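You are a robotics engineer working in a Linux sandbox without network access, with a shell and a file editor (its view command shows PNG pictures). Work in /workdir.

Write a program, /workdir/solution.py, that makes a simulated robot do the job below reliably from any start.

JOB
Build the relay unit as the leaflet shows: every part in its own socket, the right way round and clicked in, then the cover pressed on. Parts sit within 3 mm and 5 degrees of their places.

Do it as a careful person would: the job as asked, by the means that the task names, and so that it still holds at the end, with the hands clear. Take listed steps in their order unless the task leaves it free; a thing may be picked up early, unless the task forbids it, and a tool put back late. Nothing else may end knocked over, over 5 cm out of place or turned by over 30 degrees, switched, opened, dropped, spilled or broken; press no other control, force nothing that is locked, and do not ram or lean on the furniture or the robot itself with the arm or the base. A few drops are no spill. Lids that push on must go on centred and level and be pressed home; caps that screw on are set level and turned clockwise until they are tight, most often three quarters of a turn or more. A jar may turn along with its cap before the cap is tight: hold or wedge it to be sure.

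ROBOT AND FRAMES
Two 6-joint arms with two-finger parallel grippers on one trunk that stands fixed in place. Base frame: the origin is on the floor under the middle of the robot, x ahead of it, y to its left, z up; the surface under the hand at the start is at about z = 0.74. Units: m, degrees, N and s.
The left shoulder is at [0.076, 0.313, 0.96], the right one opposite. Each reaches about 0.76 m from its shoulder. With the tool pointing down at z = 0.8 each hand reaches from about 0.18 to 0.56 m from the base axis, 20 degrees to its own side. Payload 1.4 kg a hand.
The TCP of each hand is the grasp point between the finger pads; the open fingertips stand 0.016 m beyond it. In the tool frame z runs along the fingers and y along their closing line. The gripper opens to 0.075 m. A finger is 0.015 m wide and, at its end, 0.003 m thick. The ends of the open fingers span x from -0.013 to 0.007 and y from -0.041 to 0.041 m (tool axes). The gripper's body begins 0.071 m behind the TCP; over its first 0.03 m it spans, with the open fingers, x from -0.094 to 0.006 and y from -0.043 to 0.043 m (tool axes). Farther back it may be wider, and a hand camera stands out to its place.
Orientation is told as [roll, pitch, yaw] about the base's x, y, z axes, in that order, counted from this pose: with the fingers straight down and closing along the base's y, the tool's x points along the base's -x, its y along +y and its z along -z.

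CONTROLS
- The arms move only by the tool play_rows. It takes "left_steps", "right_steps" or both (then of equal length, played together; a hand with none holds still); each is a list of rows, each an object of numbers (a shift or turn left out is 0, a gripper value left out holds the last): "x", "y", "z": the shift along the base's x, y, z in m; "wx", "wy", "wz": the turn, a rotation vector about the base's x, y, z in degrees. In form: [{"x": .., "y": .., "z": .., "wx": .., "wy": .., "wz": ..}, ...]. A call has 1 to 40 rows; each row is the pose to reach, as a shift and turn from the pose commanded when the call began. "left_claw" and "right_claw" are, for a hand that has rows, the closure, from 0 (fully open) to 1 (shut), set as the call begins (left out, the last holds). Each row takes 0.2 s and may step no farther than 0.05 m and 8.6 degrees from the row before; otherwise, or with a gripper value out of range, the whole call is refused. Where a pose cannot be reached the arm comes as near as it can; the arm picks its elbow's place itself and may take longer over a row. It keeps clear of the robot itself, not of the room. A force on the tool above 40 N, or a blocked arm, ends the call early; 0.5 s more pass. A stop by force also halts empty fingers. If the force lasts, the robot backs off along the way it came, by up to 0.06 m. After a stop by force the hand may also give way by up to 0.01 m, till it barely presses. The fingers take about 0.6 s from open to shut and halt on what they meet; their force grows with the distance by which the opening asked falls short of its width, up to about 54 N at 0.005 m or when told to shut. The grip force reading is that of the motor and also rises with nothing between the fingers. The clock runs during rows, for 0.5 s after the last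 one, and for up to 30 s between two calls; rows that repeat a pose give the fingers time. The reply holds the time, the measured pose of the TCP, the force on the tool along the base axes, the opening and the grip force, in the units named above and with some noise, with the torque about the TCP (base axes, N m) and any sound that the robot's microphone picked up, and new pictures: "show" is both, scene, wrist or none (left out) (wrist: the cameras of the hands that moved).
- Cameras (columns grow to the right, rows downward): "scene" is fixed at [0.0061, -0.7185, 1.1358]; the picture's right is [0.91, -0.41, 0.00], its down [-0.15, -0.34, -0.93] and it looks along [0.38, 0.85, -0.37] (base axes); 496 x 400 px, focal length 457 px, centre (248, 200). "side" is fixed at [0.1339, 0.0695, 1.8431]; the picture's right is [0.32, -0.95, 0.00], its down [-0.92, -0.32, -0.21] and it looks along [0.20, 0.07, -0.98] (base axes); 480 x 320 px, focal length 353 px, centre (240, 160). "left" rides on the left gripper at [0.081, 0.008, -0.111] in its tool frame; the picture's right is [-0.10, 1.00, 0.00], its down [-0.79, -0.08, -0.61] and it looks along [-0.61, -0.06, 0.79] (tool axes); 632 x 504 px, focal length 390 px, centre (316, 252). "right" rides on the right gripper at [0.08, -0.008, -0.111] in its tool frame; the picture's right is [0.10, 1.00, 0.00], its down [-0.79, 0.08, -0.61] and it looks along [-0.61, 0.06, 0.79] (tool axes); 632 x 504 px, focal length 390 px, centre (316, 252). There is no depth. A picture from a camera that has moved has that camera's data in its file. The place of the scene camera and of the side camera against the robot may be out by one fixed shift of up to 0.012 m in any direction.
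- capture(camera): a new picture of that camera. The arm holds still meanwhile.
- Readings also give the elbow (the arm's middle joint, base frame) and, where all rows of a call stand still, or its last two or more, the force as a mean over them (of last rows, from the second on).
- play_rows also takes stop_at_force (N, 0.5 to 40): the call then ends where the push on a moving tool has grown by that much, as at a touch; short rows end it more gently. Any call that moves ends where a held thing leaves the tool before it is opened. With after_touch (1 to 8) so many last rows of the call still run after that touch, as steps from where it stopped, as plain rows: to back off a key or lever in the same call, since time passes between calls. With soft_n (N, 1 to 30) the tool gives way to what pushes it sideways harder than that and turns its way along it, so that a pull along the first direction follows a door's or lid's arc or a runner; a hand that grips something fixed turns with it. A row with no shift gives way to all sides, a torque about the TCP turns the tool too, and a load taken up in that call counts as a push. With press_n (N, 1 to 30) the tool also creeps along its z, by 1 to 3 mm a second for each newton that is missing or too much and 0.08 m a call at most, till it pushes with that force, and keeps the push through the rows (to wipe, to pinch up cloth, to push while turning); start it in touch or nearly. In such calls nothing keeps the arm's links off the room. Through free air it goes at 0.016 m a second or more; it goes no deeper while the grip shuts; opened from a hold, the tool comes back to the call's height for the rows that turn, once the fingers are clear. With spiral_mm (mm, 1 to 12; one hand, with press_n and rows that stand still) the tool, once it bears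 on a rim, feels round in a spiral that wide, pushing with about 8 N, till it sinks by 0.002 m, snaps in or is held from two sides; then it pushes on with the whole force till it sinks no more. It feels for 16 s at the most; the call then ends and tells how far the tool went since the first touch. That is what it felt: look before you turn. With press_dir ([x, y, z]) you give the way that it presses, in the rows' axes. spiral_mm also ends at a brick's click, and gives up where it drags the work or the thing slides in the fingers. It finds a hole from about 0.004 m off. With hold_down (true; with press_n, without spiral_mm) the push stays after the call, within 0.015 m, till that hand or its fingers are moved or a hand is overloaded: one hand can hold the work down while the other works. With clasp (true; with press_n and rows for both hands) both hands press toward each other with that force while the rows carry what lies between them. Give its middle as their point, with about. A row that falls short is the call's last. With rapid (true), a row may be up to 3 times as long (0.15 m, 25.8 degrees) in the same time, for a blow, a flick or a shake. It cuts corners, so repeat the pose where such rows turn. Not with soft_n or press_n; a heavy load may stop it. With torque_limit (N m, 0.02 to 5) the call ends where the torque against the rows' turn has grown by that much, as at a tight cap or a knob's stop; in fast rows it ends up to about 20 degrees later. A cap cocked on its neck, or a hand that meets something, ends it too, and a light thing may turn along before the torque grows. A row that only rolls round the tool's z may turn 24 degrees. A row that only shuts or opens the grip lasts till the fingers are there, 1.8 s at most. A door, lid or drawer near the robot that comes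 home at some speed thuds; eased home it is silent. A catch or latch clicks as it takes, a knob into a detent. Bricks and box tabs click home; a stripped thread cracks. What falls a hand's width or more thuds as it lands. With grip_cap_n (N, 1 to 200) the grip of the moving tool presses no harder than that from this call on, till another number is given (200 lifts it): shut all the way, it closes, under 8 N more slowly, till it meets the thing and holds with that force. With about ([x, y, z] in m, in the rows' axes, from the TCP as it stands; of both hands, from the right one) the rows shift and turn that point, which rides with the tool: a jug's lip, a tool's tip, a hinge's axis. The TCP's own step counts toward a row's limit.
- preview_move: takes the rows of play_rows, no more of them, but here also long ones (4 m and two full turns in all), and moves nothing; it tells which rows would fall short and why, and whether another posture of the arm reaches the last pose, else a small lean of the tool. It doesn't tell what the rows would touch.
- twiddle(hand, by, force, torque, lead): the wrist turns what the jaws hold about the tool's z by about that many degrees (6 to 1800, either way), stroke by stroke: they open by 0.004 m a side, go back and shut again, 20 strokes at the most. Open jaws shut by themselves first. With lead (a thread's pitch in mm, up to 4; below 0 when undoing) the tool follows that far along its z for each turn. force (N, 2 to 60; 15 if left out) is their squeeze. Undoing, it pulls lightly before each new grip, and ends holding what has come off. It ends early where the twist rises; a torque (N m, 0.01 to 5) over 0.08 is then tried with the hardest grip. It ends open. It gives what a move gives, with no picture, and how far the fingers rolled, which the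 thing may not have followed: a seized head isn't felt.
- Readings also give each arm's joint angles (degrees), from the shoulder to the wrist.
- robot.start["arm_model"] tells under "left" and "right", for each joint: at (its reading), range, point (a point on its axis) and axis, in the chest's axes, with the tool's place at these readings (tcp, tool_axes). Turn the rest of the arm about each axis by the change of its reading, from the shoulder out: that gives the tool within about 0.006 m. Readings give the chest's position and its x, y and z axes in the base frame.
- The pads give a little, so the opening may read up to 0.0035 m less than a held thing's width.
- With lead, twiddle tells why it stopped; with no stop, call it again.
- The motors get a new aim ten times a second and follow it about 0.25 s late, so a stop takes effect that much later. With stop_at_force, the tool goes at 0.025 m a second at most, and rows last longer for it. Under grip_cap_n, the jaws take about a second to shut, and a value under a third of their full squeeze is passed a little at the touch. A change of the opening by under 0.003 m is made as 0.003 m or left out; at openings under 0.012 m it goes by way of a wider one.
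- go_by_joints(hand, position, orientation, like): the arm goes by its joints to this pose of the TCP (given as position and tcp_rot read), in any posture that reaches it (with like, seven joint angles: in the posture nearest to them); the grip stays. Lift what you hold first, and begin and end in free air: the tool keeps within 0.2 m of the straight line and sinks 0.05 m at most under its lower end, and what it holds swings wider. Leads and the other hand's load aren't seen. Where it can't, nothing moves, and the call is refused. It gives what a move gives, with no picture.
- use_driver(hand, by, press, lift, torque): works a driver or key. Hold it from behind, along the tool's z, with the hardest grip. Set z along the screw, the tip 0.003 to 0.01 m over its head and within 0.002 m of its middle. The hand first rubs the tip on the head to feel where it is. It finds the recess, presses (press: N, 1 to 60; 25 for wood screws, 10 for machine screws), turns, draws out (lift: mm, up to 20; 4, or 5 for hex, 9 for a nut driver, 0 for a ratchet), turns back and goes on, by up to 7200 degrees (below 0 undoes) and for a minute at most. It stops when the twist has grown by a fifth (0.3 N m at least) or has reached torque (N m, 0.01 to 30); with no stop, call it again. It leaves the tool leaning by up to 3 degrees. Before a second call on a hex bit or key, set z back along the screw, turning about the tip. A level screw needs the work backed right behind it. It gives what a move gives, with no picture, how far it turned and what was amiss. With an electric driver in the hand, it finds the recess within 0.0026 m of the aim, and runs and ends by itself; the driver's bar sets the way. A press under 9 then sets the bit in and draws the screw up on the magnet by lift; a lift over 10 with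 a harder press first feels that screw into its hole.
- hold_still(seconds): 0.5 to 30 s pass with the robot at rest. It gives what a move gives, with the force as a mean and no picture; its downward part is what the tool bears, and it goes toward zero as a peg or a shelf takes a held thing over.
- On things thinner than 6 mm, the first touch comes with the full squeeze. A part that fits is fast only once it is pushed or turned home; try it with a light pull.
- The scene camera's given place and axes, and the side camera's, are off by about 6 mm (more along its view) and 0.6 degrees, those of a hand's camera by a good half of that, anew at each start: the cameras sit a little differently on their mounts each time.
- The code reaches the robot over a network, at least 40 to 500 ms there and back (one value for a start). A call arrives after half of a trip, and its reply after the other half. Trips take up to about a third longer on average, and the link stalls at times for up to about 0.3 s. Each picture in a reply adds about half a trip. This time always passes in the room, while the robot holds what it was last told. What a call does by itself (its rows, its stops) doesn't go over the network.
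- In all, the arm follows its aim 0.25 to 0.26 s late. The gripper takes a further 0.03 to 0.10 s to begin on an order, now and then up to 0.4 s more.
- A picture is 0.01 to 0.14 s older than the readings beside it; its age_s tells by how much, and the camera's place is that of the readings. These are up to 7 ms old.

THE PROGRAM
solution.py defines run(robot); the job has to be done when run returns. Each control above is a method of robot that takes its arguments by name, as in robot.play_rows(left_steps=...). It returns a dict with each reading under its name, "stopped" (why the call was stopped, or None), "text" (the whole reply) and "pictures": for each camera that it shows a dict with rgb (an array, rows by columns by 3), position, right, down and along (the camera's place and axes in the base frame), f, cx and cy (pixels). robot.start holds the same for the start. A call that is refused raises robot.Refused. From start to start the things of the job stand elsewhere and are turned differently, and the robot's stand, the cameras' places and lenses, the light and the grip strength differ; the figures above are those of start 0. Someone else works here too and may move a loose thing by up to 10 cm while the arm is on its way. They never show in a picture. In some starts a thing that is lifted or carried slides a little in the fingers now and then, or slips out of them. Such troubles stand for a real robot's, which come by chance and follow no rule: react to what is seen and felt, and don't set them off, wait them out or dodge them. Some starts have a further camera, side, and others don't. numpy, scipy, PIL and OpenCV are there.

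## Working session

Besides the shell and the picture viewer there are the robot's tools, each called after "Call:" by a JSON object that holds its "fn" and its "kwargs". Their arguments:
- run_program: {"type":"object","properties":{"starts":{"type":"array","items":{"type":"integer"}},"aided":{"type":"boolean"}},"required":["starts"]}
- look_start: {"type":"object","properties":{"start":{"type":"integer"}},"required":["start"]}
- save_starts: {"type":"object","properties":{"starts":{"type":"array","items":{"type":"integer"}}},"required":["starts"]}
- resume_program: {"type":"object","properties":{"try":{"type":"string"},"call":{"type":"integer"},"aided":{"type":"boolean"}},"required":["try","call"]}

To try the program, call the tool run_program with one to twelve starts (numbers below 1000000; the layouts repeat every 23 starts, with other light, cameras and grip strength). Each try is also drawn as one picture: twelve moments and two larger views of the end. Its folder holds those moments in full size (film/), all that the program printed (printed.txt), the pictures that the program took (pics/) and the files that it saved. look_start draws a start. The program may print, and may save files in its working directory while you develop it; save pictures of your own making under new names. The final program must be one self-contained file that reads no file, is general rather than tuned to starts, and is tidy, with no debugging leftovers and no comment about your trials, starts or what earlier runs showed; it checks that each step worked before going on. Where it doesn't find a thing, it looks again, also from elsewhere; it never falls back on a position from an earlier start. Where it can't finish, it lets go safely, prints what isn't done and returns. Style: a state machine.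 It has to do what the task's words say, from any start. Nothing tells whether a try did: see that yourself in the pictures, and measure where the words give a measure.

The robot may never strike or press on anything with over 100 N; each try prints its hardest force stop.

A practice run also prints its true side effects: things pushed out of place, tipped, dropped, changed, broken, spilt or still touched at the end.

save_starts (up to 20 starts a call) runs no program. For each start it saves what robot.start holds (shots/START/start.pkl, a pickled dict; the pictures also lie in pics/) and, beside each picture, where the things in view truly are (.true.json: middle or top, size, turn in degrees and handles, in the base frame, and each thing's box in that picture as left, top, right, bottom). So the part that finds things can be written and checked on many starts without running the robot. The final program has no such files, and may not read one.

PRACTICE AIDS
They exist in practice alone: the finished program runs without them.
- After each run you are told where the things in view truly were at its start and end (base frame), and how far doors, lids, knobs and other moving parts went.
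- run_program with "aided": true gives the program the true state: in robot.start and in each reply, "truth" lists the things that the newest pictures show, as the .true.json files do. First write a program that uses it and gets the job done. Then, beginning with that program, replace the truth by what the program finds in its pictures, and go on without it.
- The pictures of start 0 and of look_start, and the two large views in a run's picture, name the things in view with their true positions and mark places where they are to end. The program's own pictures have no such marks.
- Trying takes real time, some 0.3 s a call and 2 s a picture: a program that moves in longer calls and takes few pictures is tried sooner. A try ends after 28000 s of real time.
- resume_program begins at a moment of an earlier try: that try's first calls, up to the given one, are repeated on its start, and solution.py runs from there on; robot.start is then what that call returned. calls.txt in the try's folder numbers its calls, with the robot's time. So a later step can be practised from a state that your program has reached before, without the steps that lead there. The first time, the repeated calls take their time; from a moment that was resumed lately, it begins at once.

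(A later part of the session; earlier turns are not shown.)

```bash
cd /workdir; cat src/d_fit.py src/e_arm.py
```

```text
from c_models import *

# ----------------------------------------------------------------------------- pictures and pose fitting


class View:
    """A picture with its camera's pose, and the things that stand in the way as (shape, pose) in the camera's frame."""

    def __init__(self, picture, pose):
        self.rgb = picture["rgb"]
        self.smooth = cv2.GaussianBlur(self.rgb.astype(np.float32), (0, 0), 0.6)
        self.focal = picture["f"]
        self.centre = np.array([picture["cx"], picture["cy"]]) - 0.5
        self.size = np.array(self.rgb.shape[1::-1])
        self.pose = pose
        self.blockers = []
        self.gain = np.ones(3)
        self.smaller = {}

    def shrunk(self, times):
        """The same view with so many times fewer rows and columns."""
        if times == 1:
            return self
        if times not in self.smaller:
            width, height = self.size // times
            rgb = cv2.resize(self.rgb[:height * times, :width * times], (width, height), interpolation=cv2.INTER_AREA)
            cx, cy = (self.centre + 0.5) / times
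            self.smaller[times] = View({"rgb": rgb, "f": self.focal / times, "cx": cx, "cy": cy}, None)
        small = self.smaller[times]
        small.pose, small.blockers, small.gain = self.pose, self.blockers, self.gain
        return small

    def flatten(self, local):
        return local[..., :2] / np.maximum(local[..., 2:], 1.0) * self.focal + self.centre

    def project(self, points):
        return self.flatten(carry(inverse(self.pose), points))

    def rays(self, pixels):
        flat = (np.asarray(pixels, float) - self.centre) / self.focal
        return np.concatenate([flat, np.ones(flat.shape[:-1] + (1,))], -1) @ self.pose[:3, :3].T

    def ground(self, pixels, height):
        """Where the rays of these pixels meet a level plane."""
        rays = self.rays(pixels)
        return self.pose[:3, 3] + rays * (height - self.pose[2, 3]) / np.minimum(rays[..., 2:], -1e-3)

    def free(self):
        """Mask of the pixels that no blocker covers."""
        small = self.shrunk(4)
        mask = cv2.erode((small.draw(self.blockers, (0, 0, *small.size), 1) < 0).astype(np.uint8), None)
        return cv2.resize(mask, self.size.tolist(), interpolation=cv2.INTER_NEAREST)

    def window(self, shape, local, margin):
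        """Left, top, right and bottom of the part of the picture round a shape, or None."""
        points = carry(local, shape.points)
        pixels = self.flatten(points[points[:, 2] > 20])
        if len(pixels) == 0:
            return None
        low = np.maximum(np.floor(pixels.min(0) - margin), 0).astype(int)
        high = np.minimum(np.ceil(pixels.max(0) + margin), self.size).astype(int)
        return (*low, *high) if (high - low > 8).all() else None

    def draw(self, things, window, fine):
        """Number of the nearest face at each of fine x fine points a pixel (-1: none), for (shape, pose) pairs."""
        left, top, right, bottom = window
        width, height = (right - left) * fine, (bottom - top) * fine
        faces, nearness = np.full((height, width), -1, np.int16), np.zeros((height, width), np.float32)
        columns, rows = np.arange(width, dtype=np.float32), np.arange(height, dtype=np.float32)
        middle, focal = (self.centre - (left, top) + 0.5) * fine - 0.5, self.focal * fine
        first = 0
        for shape, local in things:
            corners, normals = carry(local, shape.corners), shape.normals @ local[:3, :3].T
            offsets = (corners[:, 0] * normals).sum(1)
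            flat = corners[..., :2] / np.maximum(corners[..., 2:], 1.0) * focal + middle
            low = np.maximum(np.ceil(flat.min(1)), 0).astype(int)
            high = np.minimum(np.floor(flat.max(1)) + 1, (width, height)).astype(int)
            shown = np.nonzero((offsets < -1e-6) & (corners[..., 2].min(1) > 10) & (high > low).all(1))[0]
            flat, planes = flat[shown], normals[shown] / offsets[shown, None] / (focal, focal, 1)
            planes[:, 2] -= planes[:, :2] @ middle
            sides = np.roll(flat, -1, 1) - flat
            slopes = sides[..., 0] / np.where(np.abs(sides[..., 1]) < 1e-6, 1, sides[..., 1])
            starts = flat[..., 0] - slopes * flat[..., 1]
            lefts = np.where(sides[..., 1] > 1e-6, starts, -1e12)
            rights = np.where(sides[..., 1] < -1e-6, starts, 1e12)
            for k, (i, (x0, y0), (x1, y1), (a, b, c)) in enumerate(
                    zip(shown.tolist(), low[shown].tolist(), high[shown].tolist(), planes.tolist())):
                x, y = columns[x0:x1], rows[y0:y1, None]
                run = y * slopes[k]
                near = a * x + (b * y + c)
                seen = (x >= (run + lefts[k]).max(1, keepdims=True).astype(np.float32))
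                seen &= x <= (run + rights[k]).min(1, keepdims=True).astype(np.float32)
                seen &= near > nearness[y0:y1, x0:x1]
                np.copyto(nearness[y0:y1, x0:x1], near, where=seen)
                np.copyto(faces[y0:y1, x0:x1], first + i, where=seen)
            first += len(shape.corners)
        return faces


def sample(image, x, y):
    return cv2.remap(image, x.astype(np.float32), y.astype(np.float32), cv2.INTER_LINEAR,
                     borderMode=cv2.BORDER_REPLICATE)


class Sketch:
    """A shape drawn into a view, and how well the picture's edges match its edges at each small offset."""

    HALF = 4
    TAPER = np.exp(-0.5 * (np.arange(-HALF, HALF + 1) / 3.0) ** 2).astype(np.float32)
    NOISE = 150.0
    FLOOR = 0.04

    def __init__(self, view, shape, pose, reach, learn, extras=()):
        self.view, self.shape, self.count = view, shape, 0
        back = inverse(view.pose)
        self.local = back @ pose
        self.window = view.window(shape, self.local, reach + 6)
        if self.window is None:
            return
        left, top, right, bottom = self.window
        self.fine = 3 if (right - left) * (bottom - top) < 30000 else 2 if reach < 5 else 1
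        self.things = [(shape, self.local)] + [(other, back @ place) for other, place in extras] + view.blockers
        self.faces = view.draw(self.things, self.window, self.fine)
        self.real = view.smooth[top:bottom, left:right]
        self.colour_in(learn)
        self.find_edges(reach)
        if self.count:
            self.match(reach)

    def colour_in(self, learn):
        """Colour each group of faces: by its paint or, with learn, as the picture shows it."""
        firsts = np.cumsum([0] + [len(shape.group_paint) for shape, _ in self.things])
        total, self.own = firsts[-1], firsts[1]
        self.group = np.concatenate([shape.group + first for (shape, _), first in zip(self.things, firsts)] + [[total]])
        self.paints = np.array([PAINT[paint] for shape, _ in self.things for paint in shape.group_paint], float)
        rise = np.concatenate([shape.group_normal @ (self.view.pose @ local)[2, :3] for shape, local in self.things])
        palette = self.paints * self.view.gain * (0.66 + 0.34 * np.clip(rise, -0.3, 1))[:, None]
        self.labels = labels = self.group[self.faces[self.fine // 2::self.fine, self.fine // 2::self.fine]].astype(np.int16)
        self.pure = cv2.erode(labels, None) == cv2.dilate(labels, None)
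        if learn:
            weights, flat = np.where(self.pure, 1.0, 0.05).ravel(), labels.ravel()
            sums = np.stack([np.bincount(flat, weights * self.real[..., c].ravel(), total + 1) for c in range(3)], 1)
            palette = (sums[:-1] + 0.1 * palette) / (np.bincount(flat, weights, total + 1)[:-1, None] + 0.1)
        self.palette = palette
        table = np.zeros((total + 1, 4), np.uint8)
        table[:-1] = np.c_[np.clip(palette, 0, 255), np.full(total, 255)]
        drawn = table[self.group].view(np.uint32)[:, 0][self.faces].view(np.uint8).reshape(*self.faces.shape, 4)
        drawn = cv2.resize(drawn, self.real.shape[1::-1], interpolation=cv2.INTER_AREA)
        self.drawn = cv2.GaussianBlur(drawn.astype(np.float32), (0, 0), 0.8)

    def find_edges(self, reach):
        """Pick points along the shape's visible edges."""
        shape, view = self.shape, self.view
        start, end = carry(self.local, shape.edge_from), carry(self.local, shape.edge_to)
        facing = ((shape.normals[shape.edge_face] @ self.local[:3, :3].T) * start).sum(1) < 0
        along = view.flatten(end) - view.flatten(start)
        lengths = np.linalg.norm(along, axis=1) * (facing & (start[:, 2] > 10) & (end[:, 2] > 10))
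        self.spacing = float(np.clip(lengths.sum() / 2500, 2.5, 9))
        counts = np.clip((lengths / self.spacing).astype(int), lengths > 3, 150)
        edge = np.repeat(np.arange(len(counts)), counts)
        index = np.arange(len(edge)) - np.repeat(np.cumsum(counts) - counts, counts)
        share = ((index + 1) / (counts[edge] + 1))[:, None]
        pixels = view.flatten(start[edge] + share * (end - start)[edge])
        normals = unit(along[edge])[:, ::-1] * (-1, 1)
        keep = ((pixels > 4) & (pixels < view.size - 5)).all(1)

        def face_at(offset):
            x, y = ((pixels + offset * normals - self.window[:2] + 0.5) * self.fine).astype(int).T
            return self.faces[np.clip(y, 0, self.faces.shape[0] - 1), np.clip(x, 0, self.faces.shape[1] - 1)]

        gap = 0.15 + 0.7 / self.fine
        inner, outer = face_at(-gap), face_at(gap)
        keep &= (inner == shape.edge_face[edge]) & (self.group[inner] != self.group[outer])
        blocker = len(self.group) - 1 - sum(len(other.corners) for other, _ in view.blockers)
        keep &= face_at(-2.5) < blocker
        kept = np.nonzero(keep)[0]
        twins = shape.edge_name[edge] * 400 + np.where(
            (shape.edge_to - shape.edge_from)[edge] @ (1, 0.37, 0.11) > 0, index, counts[edge] - 1 - index)
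        kept = kept[np.unique(twins[kept], return_index=True)[1]]
        self.edge, self.share, self.count = edge[kept], share[kept], len(kept)
        self.pixels, self.normals = pixels[kept], normals[kept]
        self.points = shape.edge_from[self.edge] + self.share * (shape.edge_to - shape.edge_from)[self.edge]

    def match(self, reach):
        """Compare the drawn and the real colour steps across each edge point, at offsets of half a pixel."""
        half, wide = self.HALF, int(2 * reach)
        self.offsets = np.arange(-wide, wide + 1) * 0.5

        def across(image, origin, steps, lateral):
            spots = (self.pixels - origin + lateral * self.normals[:, ::-1] * (1, -1))[:, None]
            spots = spots + self.normals[:, None] * (np.arange(-steps, steps + 1) * 0.5)[:, None]
            return sample(image, spots[..., 0], spots[..., 1])

        real = sum(across(self.view.smooth, 0, wide + half + 1, side) for side in (-0.7, 0.7)) / 2
        drawn = across(self.drawn, self.window[:2], half + 1, 0)
        open_ends = 255.1 - drawn[:, [0, -1], 3]
        lean = (open_ends[:, 1] / open_ends.sum(1))[:, None, None]
        ground = (1 - lean) * real[:, :2 * wide + 1] + lean * real[:, -2 * wide - 1:]
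        real_step, drawn_step = real[:, 2:] - real[:, :-2], drawn[:, 2:] - drawn[:, :-2]
        colour, cover = drawn_step[..., :3], drawn_step[..., 3] / 255
        windows = sliding_window_view(real_step, 2 * half + 1, axis=1)
        common = np.einsum("ndct,ntc->nd", windows, colour * self.TAPER[:, None])
        common -= (np.einsum("ndct,nt->ndc", windows, cover * self.TAPER) * ground).sum(2)
        real_power = sliding_window_view((real_step ** 2).sum(2), 2 * half + 1, axis=1) @ self.TAPER
        drawn_power = ((colour ** 2).sum(2) @ self.TAPER)[:, None] + (cover ** 2 @ self.TAPER)[:, None] * (ground ** 2).sum(2)
        drawn_power -= 2 * np.einsum("ndc,nc->nd", ground, np.einsum("ntc,nt->nc", colour, cover * self.TAPER))
        drawn_power = np.maximum(drawn_power, 0)
        balance = (4 * real_power * drawn_power / ((real_power + drawn_power) ** 2 + 1)) ** 0.15
        agreement = balance * common / np.sqrt((real_power + self.NOISE) * (drawn_power + self.NOISE))
        self.likeness = np.exp(6 * (agreement - 1))
        self.strength = drawn_power[:, wide] / (drawn_power[:, wide] + 4 * self.NOISE)

    def slopes(self, pose):
        """Offsets of the edge points at another pose, and their derivatives by a step of that pose."""
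        local = inverse(self.view.pose) @ pose
        points = carry(local, self.points)
        offsets = ((self.view.flatten(points) - self.pixels) * self.normals).sum(1)
        pull = np.c_[self.normals, -(self.normals * points[:, :2]).sum(1) / points[:, 2]]
        pull = (pull * self.view.focal / points[:, 2:]) @ local[:3, :3]
        return offsets, np.c_[pull, np.cross(self.points, pull)]

    def pulls(self, offsets, spread):
        """For each edge point: how far off the matching edge lies, and how surely there is one."""
        gaps = self.offsets - offsets[:, None]
        near = np.exp(-0.5 * (gaps / spread) ** 2)
        weights = self.likeness * near
        mass = weights.sum(1) + 1e-12
        return (weights * gaps).sum(1) / mass, mass / (mass + self.FLOOR * 5 * spread)


class Fit:
    """A fitted pose; info is its information matrix, quality the share of the expected edges that was found."""

    def __init__(self, pose, info, quality, sketches):
        self.pose, self.info, self.quality, self.sketches = pose, info, quality, sketches
        self.count = sum(sketch.count for sketch in sketches)


def fit_pose(shape, pose, views, reaches=(6, 3, 2), prior=None, trust=None, extras=(), blind=1):
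    """Pose at which the shape's edges lie on the views' edges.

    Each reach is one pass that looks so many pixels across the edges; the first blind passes use the paints' own
    colours. prior is the pose expected beforehand, trust its information matrix.
    """
    prior = pose if prior is None else prior
    trust = stiffness(30, 20) if trust is None else trust
    info, quality, sketches = np.zeros((6, 6)), 0.0, []
    for number, reach in enumerate(reaches):
        times = math.ceil(reach / 6)
        reach /= times
        sketches = [Sketch(view.shrunk(times), shape, pose, reach, number >= blind, extras) for view in views]
        sketches = [sketch for sketch in sketches if sketch.count >= 8]
        if not sketches:
            return Fit(pose, np.zeros((6, 6)), 0.0, [])
        for spread in np.geomspace(reach * 0.6, max(0.6, reach * 0.15), 9):
            info, push, found, wanted = np.zeros((6, 6)), np.zeros(6), 0.0, 1e-9
            for sketch in sketches:
                offsets, slopes = sketch.slopes(pose)
                gaps, sure = sketch.pulls(offsets, spread)
                weights = sure ** 2 / (0.3 + spread ** 2)
                info += (slopes.T * weights) @ slopes
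                push += slopes.T @ (weights * gaps) * (1 + 0.25 / spread ** 2)
                found += sure @ sketch.strength
                wanted += sketch.strength.sum()
            pose = nudge(pose, np.linalg.solve(info + trust, push + trust @ step_to(pose, prior)))
            quality = found / wanted
    return Fit(pose, info, quality, sketches)
from d_fit import *

# ----------------------------------------------------------------------------- the arms

LOW_LIMIT = np.array([-148.0, -88.0, 2.0, -88.0, -88.0, -118.0])
HIGH_LIMIT = np.array([148.0, 118.0, 175.0, 88.0, 88.0, 118.0])
JOINT_AXES = ((2, 1), (1, 1), (1, 1), (1, 1), (0, -1), (2, 1))
JOINT_PLACES = ((60, 300, 960), (20, 0, 0), (0, 0, 264), (-60, 0, 245), (0, 0, 74), (0, 0, 0))
TOOL_PLACE = np.array([44.0, 0.0, 166.3])
LINK_MASSES = ((1, (0, 0, 132), 1.2), (2, (-50, 0, 125), 1.0), (3, (0, 0, 60), 0.45), (4, (0, 0, 10), 0.4),
               (5, (0, 0, 70), 0.7))
JOINT_STIFFNESS = np.array([80.0, 80.0, 80.0, 10.0, 10.0, 10.0])
STEP_UNITS = np.r_[np.ones(3), np.full(3, math.pi / 180)]


def shoulder(hand):
    return np.array(JOINT_PLACES[0], float) * (1, SIDE[hand], 1)


def spins(axis, degrees):
    """spin for an array of angles."""
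    c, s = np.cos(np.radians(degrees)), np.sin(np.radians(degrees))
    i, j = (axis + 1) % 3, (axis + 2) % 3
    poses = np.tile(np.eye(4), np.shape(degrees) + (1, 1))
    poses[..., i, i], poses[..., i, j], poses[..., j, i], poses[..., j, j] = c, -s, s, c
    return poses


def links(hand, joints):
    """Poses of the six links and of the tool, for one set of joint angles or an array of them."""
    poses, pose = [], np.eye(4)
    for number, ((axis, sign), place) in enumerate(zip(JOINT_AXES, JOINT_PLACES)):
        pose = pose @ shift(*(place if number else shoulder(hand))) @ spins(axis, sign * joints[..., number])
        poses.append(pose)
    return poses + [pose @ shift(*TOOL_PLACE)]


def joints_for(hand, poses):
    """Joint angles for tool poses; the elbow's angle is 0 where they are out of reach."""
    rot = poses[..., :3, :3]
    wrist = poses[..., :3, 3] - rot @ TOOL_PLACE - shoulder(hand)
    pan = np.degrees(np.arctan2(wrist[..., 1], wrist[..., 0]))
    local = spins(2, -pan)[..., :3, :3] @ rot
    sway = np.degrees(np.arcsin(np.clip(local[..., 1, 2], -1, 1)))
    pitch = (np.degrees(np.arctan2(local[..., 0, 2], local[..., 2, 2])) + 45) % 360 - 45
    rest = (spins(0, sway) @ spins(1, -pitch))[..., :3, :3] @ local
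    roll = np.degrees(np.arctan2(rest[..., 1, 0], rest[..., 0, 0]))
    out = np.hypot(wrist[..., 0], wrist[..., 1]) - 20 - 74 * np.sin(np.radians(pitch))
    up = wrist[..., 2] - 74 * np.cos(np.radians(pitch))
    upper, fore = 264.0, math.hypot(60, 245)
    cosine = (out ** 2 + up ** 2 - upper ** 2 - fore ** 2) / (2 * upper * fore)
    bend = np.arccos(np.clip(cosine, -1, 1))
    lift = np.degrees(np.arctan2(out, up) - np.arctan2(fore * np.sin(bend), upper + fore * np.cos(bend)))
    elbow = np.degrees(bend + math.atan2(60, 245))
    return np.stack([pan, lift, np.where(cosine < 1, elbow, 0), pitch - lift - elbow, sway, roll], -1)


def jacobian(chain):
    """Step of the tool for one degree of each joint."""
    axes = np.array([sign * link[:3, axis] for link, (axis, sign) in zip(chain, JOINT_AXES)])
    levers = chain[-1][:3, 3] - np.array([link[:3, 3] for link in chain[:6]])
    rot = chain[-1][:3, :3]
    return np.c_[np.cross(axes, levers) @ rot, axes @ rot].T * (math.pi / 180)


def gravity_torques(chain):
    """Torque of the links' weight about each joint, in N m."""
    axes = np.array([sign * link[:3, axis] for link, (axis, sign) in zip(chain, JOINT_AXES)])
    points = np.array([link[:3, 3] for link in chain[:6]])
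    torques = np.zeros(6)
    for number, place, mass in LINK_MASSES:
        levers = carry(chain[number], place) - points[:number + 1]
        torques[:number + 1] += (levers[:, 0] * axes[:number + 1, 1] - levers[:, 1] * axes[:number + 1, 0]) * mass * 0.00981
    return torques


class Calibration:
    """How the tools' true poses differ from their readings, learnt from sightings of things that stand still.

    Each arm has an offset and a give under gravity in every joint, and small errors at its foot and at its tool.
    """

    SPREAD = np.r_[1.5, 1.0, 1.0, 2.5, 2.0, 3.0, 0.01, 0.1, 0.3, 0.5, 0.6, 0.1,
                   2.0, 2.0, 1.5, 0.4, 0.5, 0.2, 1.0, 0.5, 1.5, 0.3, 0.3, 0.3]
    USUAL_GIVE = np.array([0.0, 0.03, 0.1, 0.45, 0.5, 0.0])
    USUAL_LEAN = np.array([0.0, 0.0, 0.0, 0.0, -0.8, 0.0])
    ON_TABLE = np.array([30.0, 30.0, 1.0, 0.1, 0.1, 10.0])
    NOISE = np.linalg.inv(stiffness(0.5, 0.12))

    def __init__(self):
        self.errors = {hand: np.zeros(24) for hand in SIDE}
        self.marks, self.guesses, self.sightings = {}, {}, []

    def joint_errors(self, hand, torques):
        return self.errors[hand][:6] + (self.USUAL_GIVE + self.errors[hand][6:12]) * torques

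    def foot_error(self, hand):
        foot = shift(*shoulder(hand))
        return nudge(foot, (self.USUAL_LEAN + self.errors[hand][12:18]) * STEP_UNITS) @ inverse(foot)

    def true_pose(self, hand, joints):
        tool = links(hand, joints + self.joint_errors(hand, gravity_torques(links(hand, joints))))[-1]
        return nudge(self.foot_error(hand) @ tool, self.errors[hand][18:] * STEP_UNITS)

    def reading_for(self, hand, pose):
        """The reading at which the tool truly has this pose."""
        plain = inverse(self.foot_error(hand)) @ nudge(pose, -self.errors[hand][18:] * STEP_UNITS)
        joints = joints_for(hand, plain)
        if joints[2] == 0:
            return plain
        return links(hand, joints - self.joint_errors(hand, gravity_torques(links(hand, joints))))[-1]

    def slopes(self, hand, joints):
        """Step of the true tool by each of the arm's errors."""
        chain = links(hand, joints)
        moves = jacobian(chain)
        foot = step_map(shift(*-shoulder(hand)) @ chain[-1]) * STEP_UNITS
        return np.c_[moves, moves * gravity_torques(chain), foot, np.diag(STEP_UNITS)]

    def add_mark(self, name, pose):
        """Name a thing that stands level on the table."""
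        self.marks[name] = self.guesses[name] = shift(pose[0, 3], pose[1, 3], TABLE) @ spin(2, heading(pose))

    def sight(self, name, view, fit):
        """Note where a view showed a mark."""
        weight = np.linalg.inv(4 * np.linalg.inv(fit.info + stiffness(50, 30)) + self.NOISE)
        self.sightings.append((name, view.hand, view.joints, inverse(view.tool) @ fit.pose, weight,
                               self.slopes(view.hand, view.joints)))

    def has_seen(self, name, view):
        return any(name == sighting[0] and view.joints is sighting[2] for sighting in self.sightings)

    def solve(self, rounds=3):
        hands, names = list(SIDE), list(self.marks)
        spread = np.concatenate([self.SPREAD] * 2 + [self.ON_TABLE * STEP_UNITS] * len(names))
        for number in range(rounds):
            now = np.concatenate([self.errors[hand] for hand in hands]
                                 + [step_to(self.guesses[name], self.marks[name]) for name in names])
            normal, push = np.diag(1 / spread ** 2), -now / spread ** 2
            for name, hand, joints, seen, weight, slopes in self.sightings:
                miss = step_to(self.marks[name], self.true_pose(hand, joints) @ seen)
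                rows, first, mark = np.zeros((6, len(now))), 24 * hands.index(hand), 48 + 6 * names.index(name)
                rows[:, first:first + 24], rows[:, mark:mark + 6] = step_map(seen) @ slopes, -np.eye(6)
                weight = weight / (1 + (miss @ weight @ miss) / 30 * (number > 0))
                normal += rows.T @ weight @ rows
                push -= rows.T @ weight @ miss
            change = np.linalg.solve(normal, push)
            for i, hand in enumerate(hands):
                self.errors[hand] = self.errors[hand] + change[24 * i:24 * i + 24]
            for i, name in enumerate(names):
                self.marks[name] = nudge(self.marks[name], change[48 + 6 * i:54 + 6 * i])
```

```bash
cd /workdir; cat src/h_scene.py; cat dev/ck.py
```

```text
from g_parts import *

# ----------------------------------------------------------------------------- what is where


class Thing:
    def __init__(self, kind, pose):
        self.kind, self.pose = kind, pose
        self.seated = self.in_hand = False

    @property
    def middle(self):
        return carry(self.pose, self.kind.shape.middle)

    def solids(self):
        return [solid.at(self.pose) for solid in self.kind.solids]


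class Part(Thing):
    """A small part, with all the guesses that may still explain it."""

    def __init__(self, guesses):
        super().__init__(None, None)
        self.settle(guesses)

    def settle(self, guesses):
        self.guesses = []
        for guess in sorted(guesses, key=lambda guess: -guess.score):
            if all(not guess.same(other) for other in self.guesses):
                self.guesses.append(guess)
        best = self.guesses[0]
        self.guesses = [guess for guess in self.guesses[:6] if guess.score > best.score - 900]
        self.kind, self.pose = best.kind, best.pose
        self.lead = min([best.score - guess.score for guess in self.guesses[1:]], default=900)
        self.plausible = best.quality > 0.6 and best.latest > 0


def balance(view):
    """Set a view's colour gain from the mat in it; tell whether it showed enough of the mat."""
    colours = view.smooth[::4, ::4][view.free()[::4, ::4] > 0]
    red, green, blue = colours.T
    colours = colours[(blue > 1.08 * red) & (blue < 1.7 * red) & (green > 100)]
    if len(colours) > 1500:
        gain = np.median(colours, 0) / MAT
        view.gain = gain / math.sqrt(gain.mean())
    return len(colours) > 1500


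class Scene:
    """The fixtures on the bench and the loose things, as far as they are known."""

    TRAYS = ((LEFT_TRAY, 70, 283), (RIGHT_TRAY, 65, -278))

    def __init__(self):
        self.calibration = Calibration()
        self.fixtures, self.things, self.mat = {}, [], None

    def everything(self, but=()):
        return [thing for thing in [*self.fixtures.values(), *self.things] if thing not in but]

    def shapes(self, but=()):
        return [(thing.kind.shape, thing.pose) for thing in self.everything(but)]

    def solids(self, but=()):
        return [solid for thing in self.everything(but) for solid in thing.solids()]

    def floor(self, point):
        """Height of what a part would lie on at a point."""
        heights = np.arange(TABLE + 60, TABLE, -0.5)
        line = np.c_[np.tile(point[:2], (len(heights), 1)), heights]
        solids = self.solids([thing for thing in self.things if thing.kind.small])
        inside = np.min([solid.distance(line) for solid in solids], 0) <= 0
        return heights[inside][0] if inside.any() else TABLE

    def place_views(self, views):
        for view in views:
            view.tool = self.calibration.true_pose(view.hand, view.joints)
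            view.pose = view.tool @ inverse(view.mount)

    def recalibrate(self, views):
        self.calibration.solve()
        self.place_views(views)
        for name, pose in self.calibration.marks.items():
            self.fixtures[name].pose = pose

    def sight(self, view, name, mm, tries):
        """Find a fixture in a view, if enough of it is there, and note it for the calibration."""
        fixture = self.fixtures[name]
        shape, pose = fixture.kind.shape, fixture.pose
        if self.calibration.has_seen(name, view) or share_seen(view, shape, pose) < 0.55:
            return
        fit = fit_widely(shape, pose, view, mm, mm / 4, 0.8, tries)
        if fit.quality > (0.77 if fixture.kind is NEST else 0.7) and fit.count > 100:
            self.calibration.sight(name, view, fit)

    def add_fixture(self, kind, pose):
        self.calibration.add_mark(kind.name, pose)
        self.fixtures[kind.name] = Thing(kind, self.calibration.marks[kind.name])

    def find_nest(self, views, hand):
        """Find the nest in one hand's views and get a first calibration of that arm from it."""
        own, known = [view for view in views if view.hand == hand], self.fixtures.get("nest")
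        near, radius = (known.pose[:3, 3], 70) if known else ((480, 40, TABLE), 200)
        hints = [(*search_mosaic(mosaic([view]), NEST.shape, near, radius, range(-106, -73, 4)), view) for view in own]
        for pose, _, view in sorted(hints, key=lambda hint: -hint[1])[:8]:
            fit = fit_widely(NEST.shape, pose, view, 8, 2, 0.8, 8)
            if fit.quality > 0.77 and share_seen(view, NEST.shape, fit.pose) > 0.5:
                if not known:
                    self.add_fixture(NEST, fit.pose)
                self.calibration.sight("nest", view, fit)
                self.recalibrate(views)
                for other in own:
                    self.sight(other, "nest", 4, 3)
                    self.recalibrate(views)
                return True
        return False

    def find_fixtures(self, views):
        """Find the trays, the board's rest, the leaflet and the mat's outline, and calibrate on them."""
        nest, plan = self.fixtures["nest"].pose, mosaic(views)
        for kind, x, y in self.TRAYS:
            pose, score = search_mosaic(plan, kind.shape, (nest[0, 3] + x, nest[1, 3] + y, TABLE), 80, range(-120, -59, 3))
            if score > 0.45:
                self.add_fixture(kind, pose)
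        for view in views:
            for name in self.calibration.marks:
                self.sight(view, name, 3, 2)
            self.recalibrate(views)
        self.find_rest(views)
        plan = mosaic(views, TABLE)
        leaflet = find_leaflet(plan, nest)
        if leaflet is None:
            leaflet = shift(nest[0, 3] + 185, nest[1, 3], TABLE) @ spin(2, -90)
        self.fixtures["leaflet"] = Thing(LEAFLET, leaflet)
        grey, u, v = grey_and_tint(plan.smooth)
        level, a, b = grey_and_tint(MAT)
        matte = (np.hypot(u / grey - a / level, v / grey - b / level) < 0.07) & (grey > 0.7 * level) & plan.covered
        self.mat = cv2.convexHull(plan.ground(largest_patch(matte, 5), TABLE)[:, :2].astype(np.float32))

    def find_rest(self, views):
        near = carry(shift(*self.fixtures["nest"].pose[:2, 3]), (-129, 277, TABLE))
        pose, score = search_mosaic(mosaic(views), REST.shape, near, 80, range(-120, -59, 3))
        if score > 0.35:
            self.fixtures["rest"] = Thing(REST, pose)

    def replace(self, kind, pose):
        """Note where the only thing of a kind now is (None: unknown)."""
        self.things = [thing for thing in self.things if thing.kind is not kind]
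        if pose is not None:
            self.things.append(Thing(kind, pose))
            return self.things[-1]

    def find_board(self, views):
        plan = mosaic(views, TABLE + 16)
        patch = largest_patch(cv2.blur(greenness(plan.smooth), (11, 11)) > 6, 15)
        if len(patch) > 500:
            near = plan.ground(patch.mean(0), TABLE + 16)
            pose, _ = search_mosaic(plan, BOARD.shape, near, 50, range(0, 360, 5), greenness)
            for view in sorted(views, key=lambda view: -share_seen(view, BOARD.shape, pose))[:4]:
                for way in (pose, pose @ spin(2, 180)):
                    fit = fit_widely(BOARD.shape, way, view, 6, 4, 0.8, 5)
                    if fit.quality > 0.75:
                        return self.replace(BOARD, fit.pose)
        return self.replace(BOARD, None)

    def find_cover(self, views):
        """Look for two thin dark lines side by side."""
        others = self.shapes([thing for thing in self.things if thing.kind is COVER])
        best = Fit(None, None, 0.72, [])
        for pose in strip_pairs(views, others):
            for view in sorted(views, key=lambda view: -strips_shown(view, pose))[:2]:
                fit = fit_pose(COVER.shape, pose, [view], (10, 5, 3, 2), pose, stiffness((8, 4, 1.5), (0.5, 0.5, 4)), blind=2)
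                if fit.quality > best.quality and fit.count > 40:
                    best = fit
            if best.quality > 0.8:
                break
        return self.replace(COVER, best.pose)

    def on_mat(self, point):
        """How far inside the mat's outline a point lies."""
        return cv2.pointPolygonTest(self.mat, (float(point[0]), float(point[1])), True)

    def blobs(self, view, but=()):
        """Patches of a part's colour that no known thing explains, as (area, colour, point on the bench)."""
        small = view.shrunk(2)
        paints = expected_paints(small, self.shapes(but), (0, 0, *small.size))
        rgb, names = small.smooth / small.gain, list(PAINT)
        hidden = widen((paints == -2) | (paints == names.index("paper")), 3)
        masks = {}
        for colour in ("orange", "blue", "red", "yellow", "green"):
            similar = np.nonzero(likeness(list(PAINT.values()), colour) > 0.02)[0]
            masks[colour] = (likeness(rgb, colour) > 0.55) & ~widen(np.isin(paints, similar), 3) & ~hidden
        grey = cv2.cvtColor(view.smooth, cv2.COLOR_RGB2GRAY)
        ripple = cv2.resize(np.abs(grey - cv2.GaussianBlur(grey, (0, 0), 1.5)), paints.shape[::-1], interpolation=cv2.INTER_AREA)
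        hidden |= widen(np.isin(paints, [names.index("frame"), names.index("finger")]), 2)
        plain = ~widen(np.any(list(masks.values()), 0) | hidden, 2) & ~widen(cv2.Laplacian(paints.astype(np.float32), -1) != 0, 1)
        masks["fin"] = cv2.blur(((ripple > 3) & plain & (likeness(rgb, "metal") > 0.3)).astype(np.float32), (7, 7)) > 0.5
        found = []
        for colour, mask in masks.items():
            _, _, stats, centres = cv2.connectedComponentsWithStats(cv2.morphologyEx(mask.astype(np.uint8), cv2.MORPH_CLOSE, None))
            for (*_, pixels), centre in zip(stats[1:], centres[1:]):
                point = small.ground(centre, TABLE + 10)
                distance = np.linalg.norm(point - view.pose[:3, 3])
                area = pixels * (carry(inverse(view.pose), point)[2] / small.focal) ** 2
                if 35 < area < 2500 and pixels > 8 and distance < 650 and self.on_mat(point) > (5 if colour == "fin" else -15):
                    found.append((area, colour, point))
        return found

    def evidence(self, view, middle, radius, but):
        return Evidence(view, middle, radius, self.shapes(but))

    def identify(self, view, colour, point, closely):
        """The guesses that explain a patch of colour, the best first."""
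        kinds = [kind for kind in SMALL_KINDS if kind.colour == colour or (kind.colour, colour) == ("orange", "yellow")]
        pixel = view.project(point)
        floor = self.floor(view.ground(pixel, self.floor(point) + 8))
        evidence = self.evidence(view, view.ground(pixel, floor + 8), max(kind.radius for kind in kinds), ())
        if not evidence.valid or evidence.shown < 0.9 or (colour == "fin" and evidence.odd > 0.15):
            return []
        guesses = []
        for kind in kinds:
            for pose in lying_poses(kind, evidence, floor, closely):
                guess = Guess(kind, pose, about_middle(kind, pose, (8, 8, 3), (8, 8, 15)))
                guesses.append(guess.follow(view, evidence, 0.1, False))
        return guesses

    def find_parts(self, view, centre, radius, closely):
        """Add the parts that a view shows round a point and that aren't known yet."""
        tried = []
        while True:
            blobs = [(area, colour, point) for area, colour, point in self.blobs(view)
                     if np.linalg.norm((point - centre)[:2]) < radius
                     and all(colour != old or np.linalg.norm(point - place) > 10 for old, place in tried)]
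            if not blobs:
                return
            _, colour, point = max(blobs, key=lambda blob: blob[0] * (0.05 if blob[1] == "fin" else 1))
            tried.append((colour, point))
            guesses = self.identify(view, colour, point, closely)
            if guesses:
                part = Part(guesses)
                if part.plausible and all(np.linalg.norm(part.middle - other.middle) > 9 for other in self.things):
                    self.things.append(part)

    def review(self, part, view):
        """Weigh a part's guesses by one more view; tell whether the view shows it."""
        evidence = self.evidence(view, part.middle, part.kind.radius, [part])
        if not evidence.valid:
            return False
        part.settle([guess.follow(view, evidence, 1.5, True) for guess in part.guesses])
        return part.plausible

    def in_sight(self, thing, view):
        """Whether no other known thing stands between a camera and a thing."""
        line = thing.middle + unit(view.pose[:3, 3] - thing.middle) * np.linspace(6, 120, 40)[:, None]
        return clearance(line[None], 0.0, self.solids([thing]), 5.0)[0] > 1.5

    def refresh(self, view):
        """Forget the loose parts that a view ought to show and doesn't, and add those that are new."""
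        for thing in [thing for thing in self.things if thing.kind.small and not thing.seated and not thing.in_hand]:
            if np.linalg.norm(thing.middle - view.pose[:3, 3]) < 330 and self.in_sight(thing, view):
                evidence = self.evidence(view, thing.middle, thing.kind.radius, [thing])
                if evidence.valid and evidence.shown > 0.9:
                    score, pose = evidence.slide(thing.kind.shape, thing.pose)
                    if score < 0 or apart(pose, thing.pose)[0] > 6:
                        trace("gone", view, thing.kind.shape, thing.pose, score)  # dev
                        self.things.remove(thing)
        self.find_parts(view, view.pose[:3, 3], 300, False)

    def rest(self, thing):
        """Lay a part flat on what is under it, if it nearly lies so."""
        down = min((face[2, :3] for face in (RESTING[i] for i in thing.kind.stands)), key=lambda up: -up @ thing.pose[2, :3])
        up, middle = thing.pose[:3, :3] @ down, thing.middle
        if up[2] > math.cos(math.radians(6 if thing.kind.small else 1.5)):
            thing.pose = shift(*middle) @ frame(turn(np.cross(up, UP))) @ shift(*-middle) @ thing.pose
"dev: call logging and checkpoints"
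import sys; sys.path.insert(0,'/workdir/src')
import pickle,io,os,time,glob,numpy as np
import c_models as M, b_shape as B
KINDS={k.name:k for k in [M.NEST,M.LEFT_TRAY,M.RIGHT_TRAY,M.REST,M.LEAFLET,M.BOARD,M.COVER]+M.SMALL_KINDS}
class Spy:
    def __init__(s,robot): s.r=robot; s.start=robot.start; s.Refused=robot.Refused; s.n=0; s.log=[]; s.tag=''; s.last=robot.start; s.spent=0
    def __getattr__(s,name):
        def call(**kw):
            t=time.time(); r=getattr(s.r,name)(**kw); s.n+=1; s.spent+=time.time()-t
            d={k:v for k,v in r.items() if k!='pictures'}; d.update(n=s.n,call=name,kw={k:(v[-1],len(v)) if k.endswith('steps') else v for k,v in kw.items()},tag=s.tag); s.log.append(d)
            if name!='capture': s.last=r
            return r
        return call
    def extra(s,r=None):
        return [l for l in (r or s.last)['text'].split('\n') if l and not l.startswith(('clock','left_','right_','chest','left joints','right joints'))]
class P(pickle.Pickler):
    def persistent_id(s,o):
        if isinstance(o,M.Kind): return ('kind',o.name)
        if isinstance(o,Spy): return ('spy',)
        if isinstance(o,B.Shape):
            if o is M.PALM: return ('palm',)
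            for k in KINDS.values():
                if k.shape is o: return ('shape',k.name)
class U(pickle.Unpickler):
    def persistent_load(s,i): return {'kind':lambda:KINDS[i[1]],'spy':lambda:s.spy,'palm':lambda:M.PALM,'shape':lambda:KINDS[i[1]].shape}[i[0]]()
def dump(o,f):
    os.makedirs(os.path.dirname(f) or '.',exist_ok=True)
    with open(f,'wb') as h: P(h).dump(o)
def undump(f,spy=None):
    u=U(open(f,'rb')); u.spy=spy; return u.load()
```

```bash
cd /workdir; ls runs | tr '\n' ' '; grep -l spiral runs/*/calls.txt; grep -l press_n runs/*/calls.txt; cat dev/lg.py dev/tr.py; head -5 runs/017_start1/calls.txt | cut -c1-200
```

```text
003_start1 004_start1 005_start1 006_start0 006_start1 006_start10 006_start11 006_start2 006_start3 006_start4 006_start5 006_start6 006_start7 006_start8 006_start9 007_start1 007_start4 007_start8 008_start1 009_start1 010_start1 011_start1 012_start1 013_start1 014_start1 015_start1 016_start1 017_start1 017_start4 018_start1 019_start1 020_start1 021_start1 022_start1 "lg.py RUN a b : calls"
import sys,glob; sys.path.insert(0,'/workdir/dev'); import ck, numpy as np
T,L=ck.undump(glob.glob(f'/workdir/runs/{sys.argv[1]}*')[0]+'/trace.pkl')
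for l in L:
    if int(sys.argv[2])<=l['n']<=int(sys.argv[3]) and l['call']!='capture':
        h=[k for k in l['kw'] if k.endswith('steps')][0][:-6]; row,n=l['kw'][h+'_steps']
        print(l['n'],l['tag'],h[0],n,np.round([row[k]*1000 for k in 'xyz'],1),l['kw'].get(h+'_claw',''),np.round(np.array(l[h+'_position'])*1000,1),l[h+'_tcp_rot'],l[h+'_contact_force'],l[h+'_opening'],
          [x[:160] for x in l['text'].split('\n') if x and not x.startswith(('clock','left_','right_','chest','left joints','right joints'))],{k:l[k] for k in l if 'sound' in k or 'hear' in k} or '')
"tr.py RUN n1 n2 ... [tag=..] [z=..] : overlays of traced fits at call numbers"
import sys,glob,json; sys.path.insert(0,'/workdir/dev'); import ck
from k_rig import *
from PIL import Image
def rundir(r): return glob.glob(f'/workdir/runs/{r}*')[0]
def picture(run,n,hand):
    d=rundir(run); T,L=ck.undump(d+'/trace.pkl'); caps=[l['n'] for l in L if l['call']=='capture']
    fs=sorted((f for f in glob.glob(d+'/pics/*.png') if not f.split('/')[-1].startswith('000')),key=lambda f:int(f.split('/')[-1].split('_')[0]))
    f=fs[len(fs)-len(caps)+caps.index(n)]; j=json.load(open(f[:-4]+'.json')); return np.array(Image.open(f).convert('RGB')),j
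def draw(rgb,j,items,size=400,margin=25,full=False):
    v=View(dict(rgb=rgb,f=j['f'],cx=j['cx'],cy=j['cy']),np.eye(4))
    w=(0,0,*v.size) if full or not items else v.window(items[0][0],items[0][1],margin) or (0,0,*v.size)
    k=max(1,min(6,round(size/max(w[2]-w[0],w[3]-w[1])+.4))); im=cv2.resize(rgb[w[1]:w[3],w[0]:w[2]],None,fx=k,fy=k,interpolation=cv2.INTER_CUBIC)
    for (sh,loc),c in zip(items,[(255,0,255),(255,255,0),(0,255,255)]*3):
        f=v.draw([(sh,loc)],w,k); g=np.r_[sh.group,-1][f]; e=(g!=np.roll(g,1,0))|(g!=np.roll(g,1,1)); im[e]=(im[e]*.45+np.array(c)*.55)
    s=size/max(im.shape[:2]); im=cv2.resize(im,None,fx=s,fy=s,interpolation=cv2.INTER_AREA); out=np.zeros((size,size,3),np.uint8); out[:im.shape[0],:im.shape[1]]=im; return out
def save(ims,cols):
    ims=ims+[ims[0]*0]*(-len(ims)%cols); Image.fromarray(np.vstack([np.hstack(ims[i:i+cols]) for i in range(0,len(ims),cols)])).save('/workdir/view/a.png')
if __name__=='__main__':
    o=dict(a.split('=') for a in sys.argv[2:] if '=' in a); ns=[int(a) for a in sys.argv[2:] if '=' not in a]; run=sys.argv[1]
    T,L=ck.undump(rundir(run)+'/trace.pkl'); ims=[]; caps=[l['n'] for l in L if l['call']=='capture']
    for n in ns:
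        n=max(c for c in caps if c<=n); it=[t for t in T if t[1]==n and o.get('tag','') in t[0]]; rgb,j=picture(run,n,None)
        items=[(t[3],t[4]) for t in it]
        im=draw(rgb,j,items if 'raw' not in o else [],int(o.get('z',400)),int(o.get('m',25)),'full' in o); cv2.putText(im,f'{n} '+' '.join(f'{t[0]} {t[5][-1]:.2f}' for t in it),(3,14),0,.45,(255,0,0),1); ims.append(im)
    save(ims,int(o.get('c',min(3,len(ims)))))
1 1.9 s play_rows
2 3.8 s play_rows
3 5.5 s play_rows
4 5.6 s capture
5 7.5 s play_rows
```

```bash
cd /workdir; cat src/g_parts.py | sed -n 1,178p
```

```text
from f_bench import *

# ----------------------------------------------------------------------------- recognising the small parts

# For paints without a colour: least and most brightness, play in tint (fixed and by brightness), weight.
NEUTRAL = {"black": (0, 78, 14, 0.0, 0.6), "white": (115, 300, 4, 0.11, 0.5), "metal": (50, 300, 4, 0.2, 0.3),
           "fin": (70, 300, 4, 0.16, 0.4), "shade": (0, 170, 6, 0.16, 0.4)}


def soft(x):
    return 0.5 + 0.5 * np.tanh(x / 2)


def grey_and_tint(rgb):
    """Brightness and the two components of colour."""
    red, green, blue = np.moveaxis(np.asarray(rgb, np.float32), -1, 0)
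    return (red + green + blue) / 3, (2 * red - green - blue) * 0.408, (green - blue) * 0.707


def likeness(rgb, paint):
    """How much colours look like a paint in some light, from 0 to 1."""
    grey, u, v = grey_and_tint(rgb)
    if paint in NEUTRAL:
        low, high, play, share, _ = NEUTRAL[paint]
        tint = (u * u + v * v) / (play + share * grey) ** 2
        return soft((grey - low + 20) / 10) * soft((high - grey) / 10) * np.exp(-0.5 * tint)
    level, a, b = grey_and_tint(PAINT[paint])
    size = math.hypot(a, b)
    along, across = (u * a + v * b) / size, (v * a - u * b) / size
    if paint == "orange":
        across = across - np.clip(across, 0, 0.55 * soft((grey - 150) / 8) * np.abs(along))
    return np.exp(-0.5 * (across / (4 + 0.17 * np.abs(along))) ** 2) * soft((along - 8 - 0.3 * grey * size / level) / 4)


def expected_paints(view, things, window):
    """Number in PAINT of the paint that known things show at each pixel: -1 for none, -2 behind a blocker."""
    back, names = inverse(view.pose), list(PAINT)
    table = [names.index(paint) for shape, _ in things for paint in shape.paints]
    table += [-2] * sum(len(shape.paints) for shape, _ in view.blockers) + [-1]
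    return np.array(table)[view.draw([(shape, back @ pose) for shape, pose in things] + view.blockers, window, 1)]


def widen(mask, by):
    return cv2.dilate(mask.astype(np.uint8), np.ones((2 * by + 1, 2 * by + 1), np.uint8)) > 0


class Evidence:
    """For each pixel round a spot of a view: how much more it looks like a paint than like the known things there."""

    def __init__(self, view, middle, radius, things):
        distance = np.linalg.norm(middle - view.pose[:3, 3])
        self.view = view = view.shrunk(max(1, round(view.focal * radius / distance / 30)))
        self.area = (view.focal / max(carry(inverse(view.pose), middle)[2], 30.0)) ** 2
        self.spot, reach = view.project(middle), 1.7 * radius * math.sqrt(self.area) + 3
        low, high = np.clip([self.spot - reach, self.spot + reach], 0, view.size).astype(int)
        self.window, self.maps = (*low, *high), {}
        self.valid = (high - low > reach).all()
        if not self.valid:
            return
        self.rgb = view.smooth[low[1]:high[1], low[0]:high[0]] / view.gain.astype(np.float32)
        paints = expected_paints(view, things, self.window)
        self.free = ~widen(paints == -2, 1)
        rows, columns = np.indices(paints.shape)
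        outside = np.hypot(columns + low[0] - self.spot[0], rows + low[1] - self.spot[1]) > 0.62 * reach
        self.usual = np.zeros(paints.shape, np.float32)
        self.shown = (self.free & ~outside).sum() / (math.pi * (0.62 * reach) ** 2)
        self.odd = ((paints == -1) & outside & (self.rgb[..., 2] < 1.1 * self.rgb[..., 0])).sum() / outside.sum()
        for paint in np.unique(paints[self.free]):
            own = (paints == paint) & self.free
            samples, near = self.rgb[own & outside], widen(own, 2)
            if len(samples) < 5:
                samples = np.array([MAT if paint < 0 else list(PAINT.values())[paint]], np.float32)
            self.usual[near] = np.maximum(self.usual[near], self.alike(self.rgb[near], samples[::len(samples) // 24 + 1] + 1))

    @staticmethod
    def alike(colours, samples):
        """How well colours pass for the samples, in the same light or in a shadow."""
        dots, powers = colours @ samples.T, (samples ** 2).sum(1)
        scale = np.clip(dots / powers, 0.6, 1.08)
        gaps = (colours ** 2).sum(1, keepdims=True) - 2 * scale * dots + scale ** 2 * powers
        return np.minimum(1, 3 * (np.exp(-0.5 * gaps / 6 ** 2) * np.minimum(scale, 1) ** 3).mean(1))

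    def of(self, paint):
        if paint not in self.maps:
            weight = NEUTRAL[paint][-1] if paint in NEUTRAL else 0.6
            self.maps[paint] = (np.log((weight * likeness(self.rgb, paint) + 0.03) / (self.usual + 0.03)) - 0.4) * self.free
        return self.maps[paint]

    def layers(self, shape, pose, fine):
        """The shape's paints, and for each the share of every pixel that it covers."""
        paints = list(dict.fromkeys(shape.paints))
        faces = self.view.draw([(shape, inverse(self.view.pose) @ pose)], self.window, fine)
        table = np.eye(len(paints) + 1, len(paints), dtype=np.float32)[[paints.index(p) for p in shape.paints] + [-1]]
        return paints, cv2.resize(table[faces], self.free.shape[::-1], interpolation=cv2.INTER_AREA)

    def score(self, shape, pose):
        """Evidence for a shape at a pose, in square mm."""
        paints, layers = self.layers(shape, pose, 2)
        return sum((self.of(paint) * layers[..., i]).sum() for i, paint in enumerate(paints)) / self.area

    def slide(self, shape, pose):
        """The best score over level shifts of a shape, and the pose that has it."""
        paints, layers = self.layers(shape, pose, 1)
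        left, top, width, height = cv2.boundingRect((layers.sum(2) > 0).astype(np.uint8))
        if width == 0:
            return -1e9, pose
        field = np.dstack([self.of(paint) for paint in paints]).astype(np.float32)
        scores = cv2.matchTemplate(field, layers[top:top + height, left:left + width], cv2.TM_CCORR)
        _, score, _, spot = cv2.minMaxLoc(scores)
        middle = carry(pose, shape.middle)
        moved = self.view.ground(self.view.project(middle) + spot - (left, top), middle[2])
        return score / self.area, shift(*moved - middle) @ pose


def distinct(tried, count, degrees):
    """The best few of some (score, pose) pairs that differ in their turn."""
    kept = []
    for score, pose in sorted(tried, key=lambda pair: -pair[0]):
        if len(kept) < count and all(apart(pose, other)[1] > degrees for _, other in kept):
            kept.append((score, pose))
    return kept


def lying_poses(kind, evidence, floor, closely):
    """The likeliest ways in which a part lies at the evidence's spot; closely, it may also lean on something."""
    shape = kind.shape

    def attempt(rot):
        middle = evidence.view.ground(evidence.spot, floor - ((shape.points - shape.middle) @ rot[2]).min())
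        return evidence.slide(shape, frame(rot, middle - rot @ shape.middle))

    def climb(best, axes, degrees):
        steps = [spin(axis, sign * degrees)[:3, :3] for axis in axes for sign in (-1, 1)]
        return max([best] + [attempt(step @ best[1][:3, :3]) for step in steps], key=lambda pair: pair[0])

    turns = [(spin(2, yaw) @ face)[:3, :3] for number, face in enumerate(RESTING[:6 if len(kind.twins) == 1 else 4])
             for yaw in range(0, 360 // (len(kind.twins) if number < 2 else 1), 20)]
    flat = [climb(pair, [2], 7) for pair in distinct(map(attempt, turns), 12 if closely else 3, 25)]
    if not closely:
        return [pose for _, pose in flat]
    leaning = [max([attempt(pose[:3, :3] @ spin(axis, angle)[:3, :3]) for axis in range(3) if abs(pose[2, axis]) < 0.5
                    for angle in (-35, -18, 18, 35)], key=lambda pair: pair[0]) for _, pose in flat]
    leaning = [climb(climb(pair, range(3), 9), range(3), 5) for pair in distinct(leaning, 4, 20)]
    return [pose for _, pose in distinct(flat, 6, 20) + distinct(leaning, 3, 20)]


def about_middle(kind, pose, mm, degrees):
    """Covariance of a pose whose middle and turn are known to these deviations along and about the base's axes."""
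    level = step_map(shift(*-carry(pose, kind.shape.middle)) @ pose)
    return level @ np.linalg.inv(stiffness(mm, degrees)) @ level.T


class Guess:
    """One way of explaining a part: its kind, its pose with covariance, and its evidence from the views so far."""

    def __init__(self, kind, pose, doubt):
        self.kind, self.pose, self.doubt = kind, pose, doubt
        self.score, self.latest, self.quality = 0.0, 0.0, 0.0

    def same(self, other):
        return self.kind is other.kind and any(apart(self.pose @ twin, other.pose)[1] < 15 for twin in self.kind.twins)

    def follow(self, view, evidence, error, slide):
        """Take in a view whose camera is known to error mm."""
        shape = self.kind.shape
        doubt = self.doubt + about_middle(self.kind, self.pose, error, 0.4 * error)
        starts = [self.pose, evidence.slide(shape, self.pose)[1]] if slide else [self.pose]
        starts = starts[:1] if apart(starts[0], starts[-1])[0] < 1.5 else starts
        fits = [fit_pose(shape, start, [view], (6, 3, 2), self.pose, np.linalg.inv(doubt)) for start in starts]
        scores = [evidence.score(shape, fit.pose) + EDGE_WORTH * self.kind.radius * (fit.quality - 0.7) for fit in fits]
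        fit = fits[int(np.argmax(scores))]
        self.pose, self.quality, self.latest = fit.pose, fit.quality, max(scores)
        self.score += self.latest
        self.doubt = np.linalg.inv(np.linalg.inv(doubt) + fit.info / 4)
        return self


EDGE_WORTH = 60.0
```

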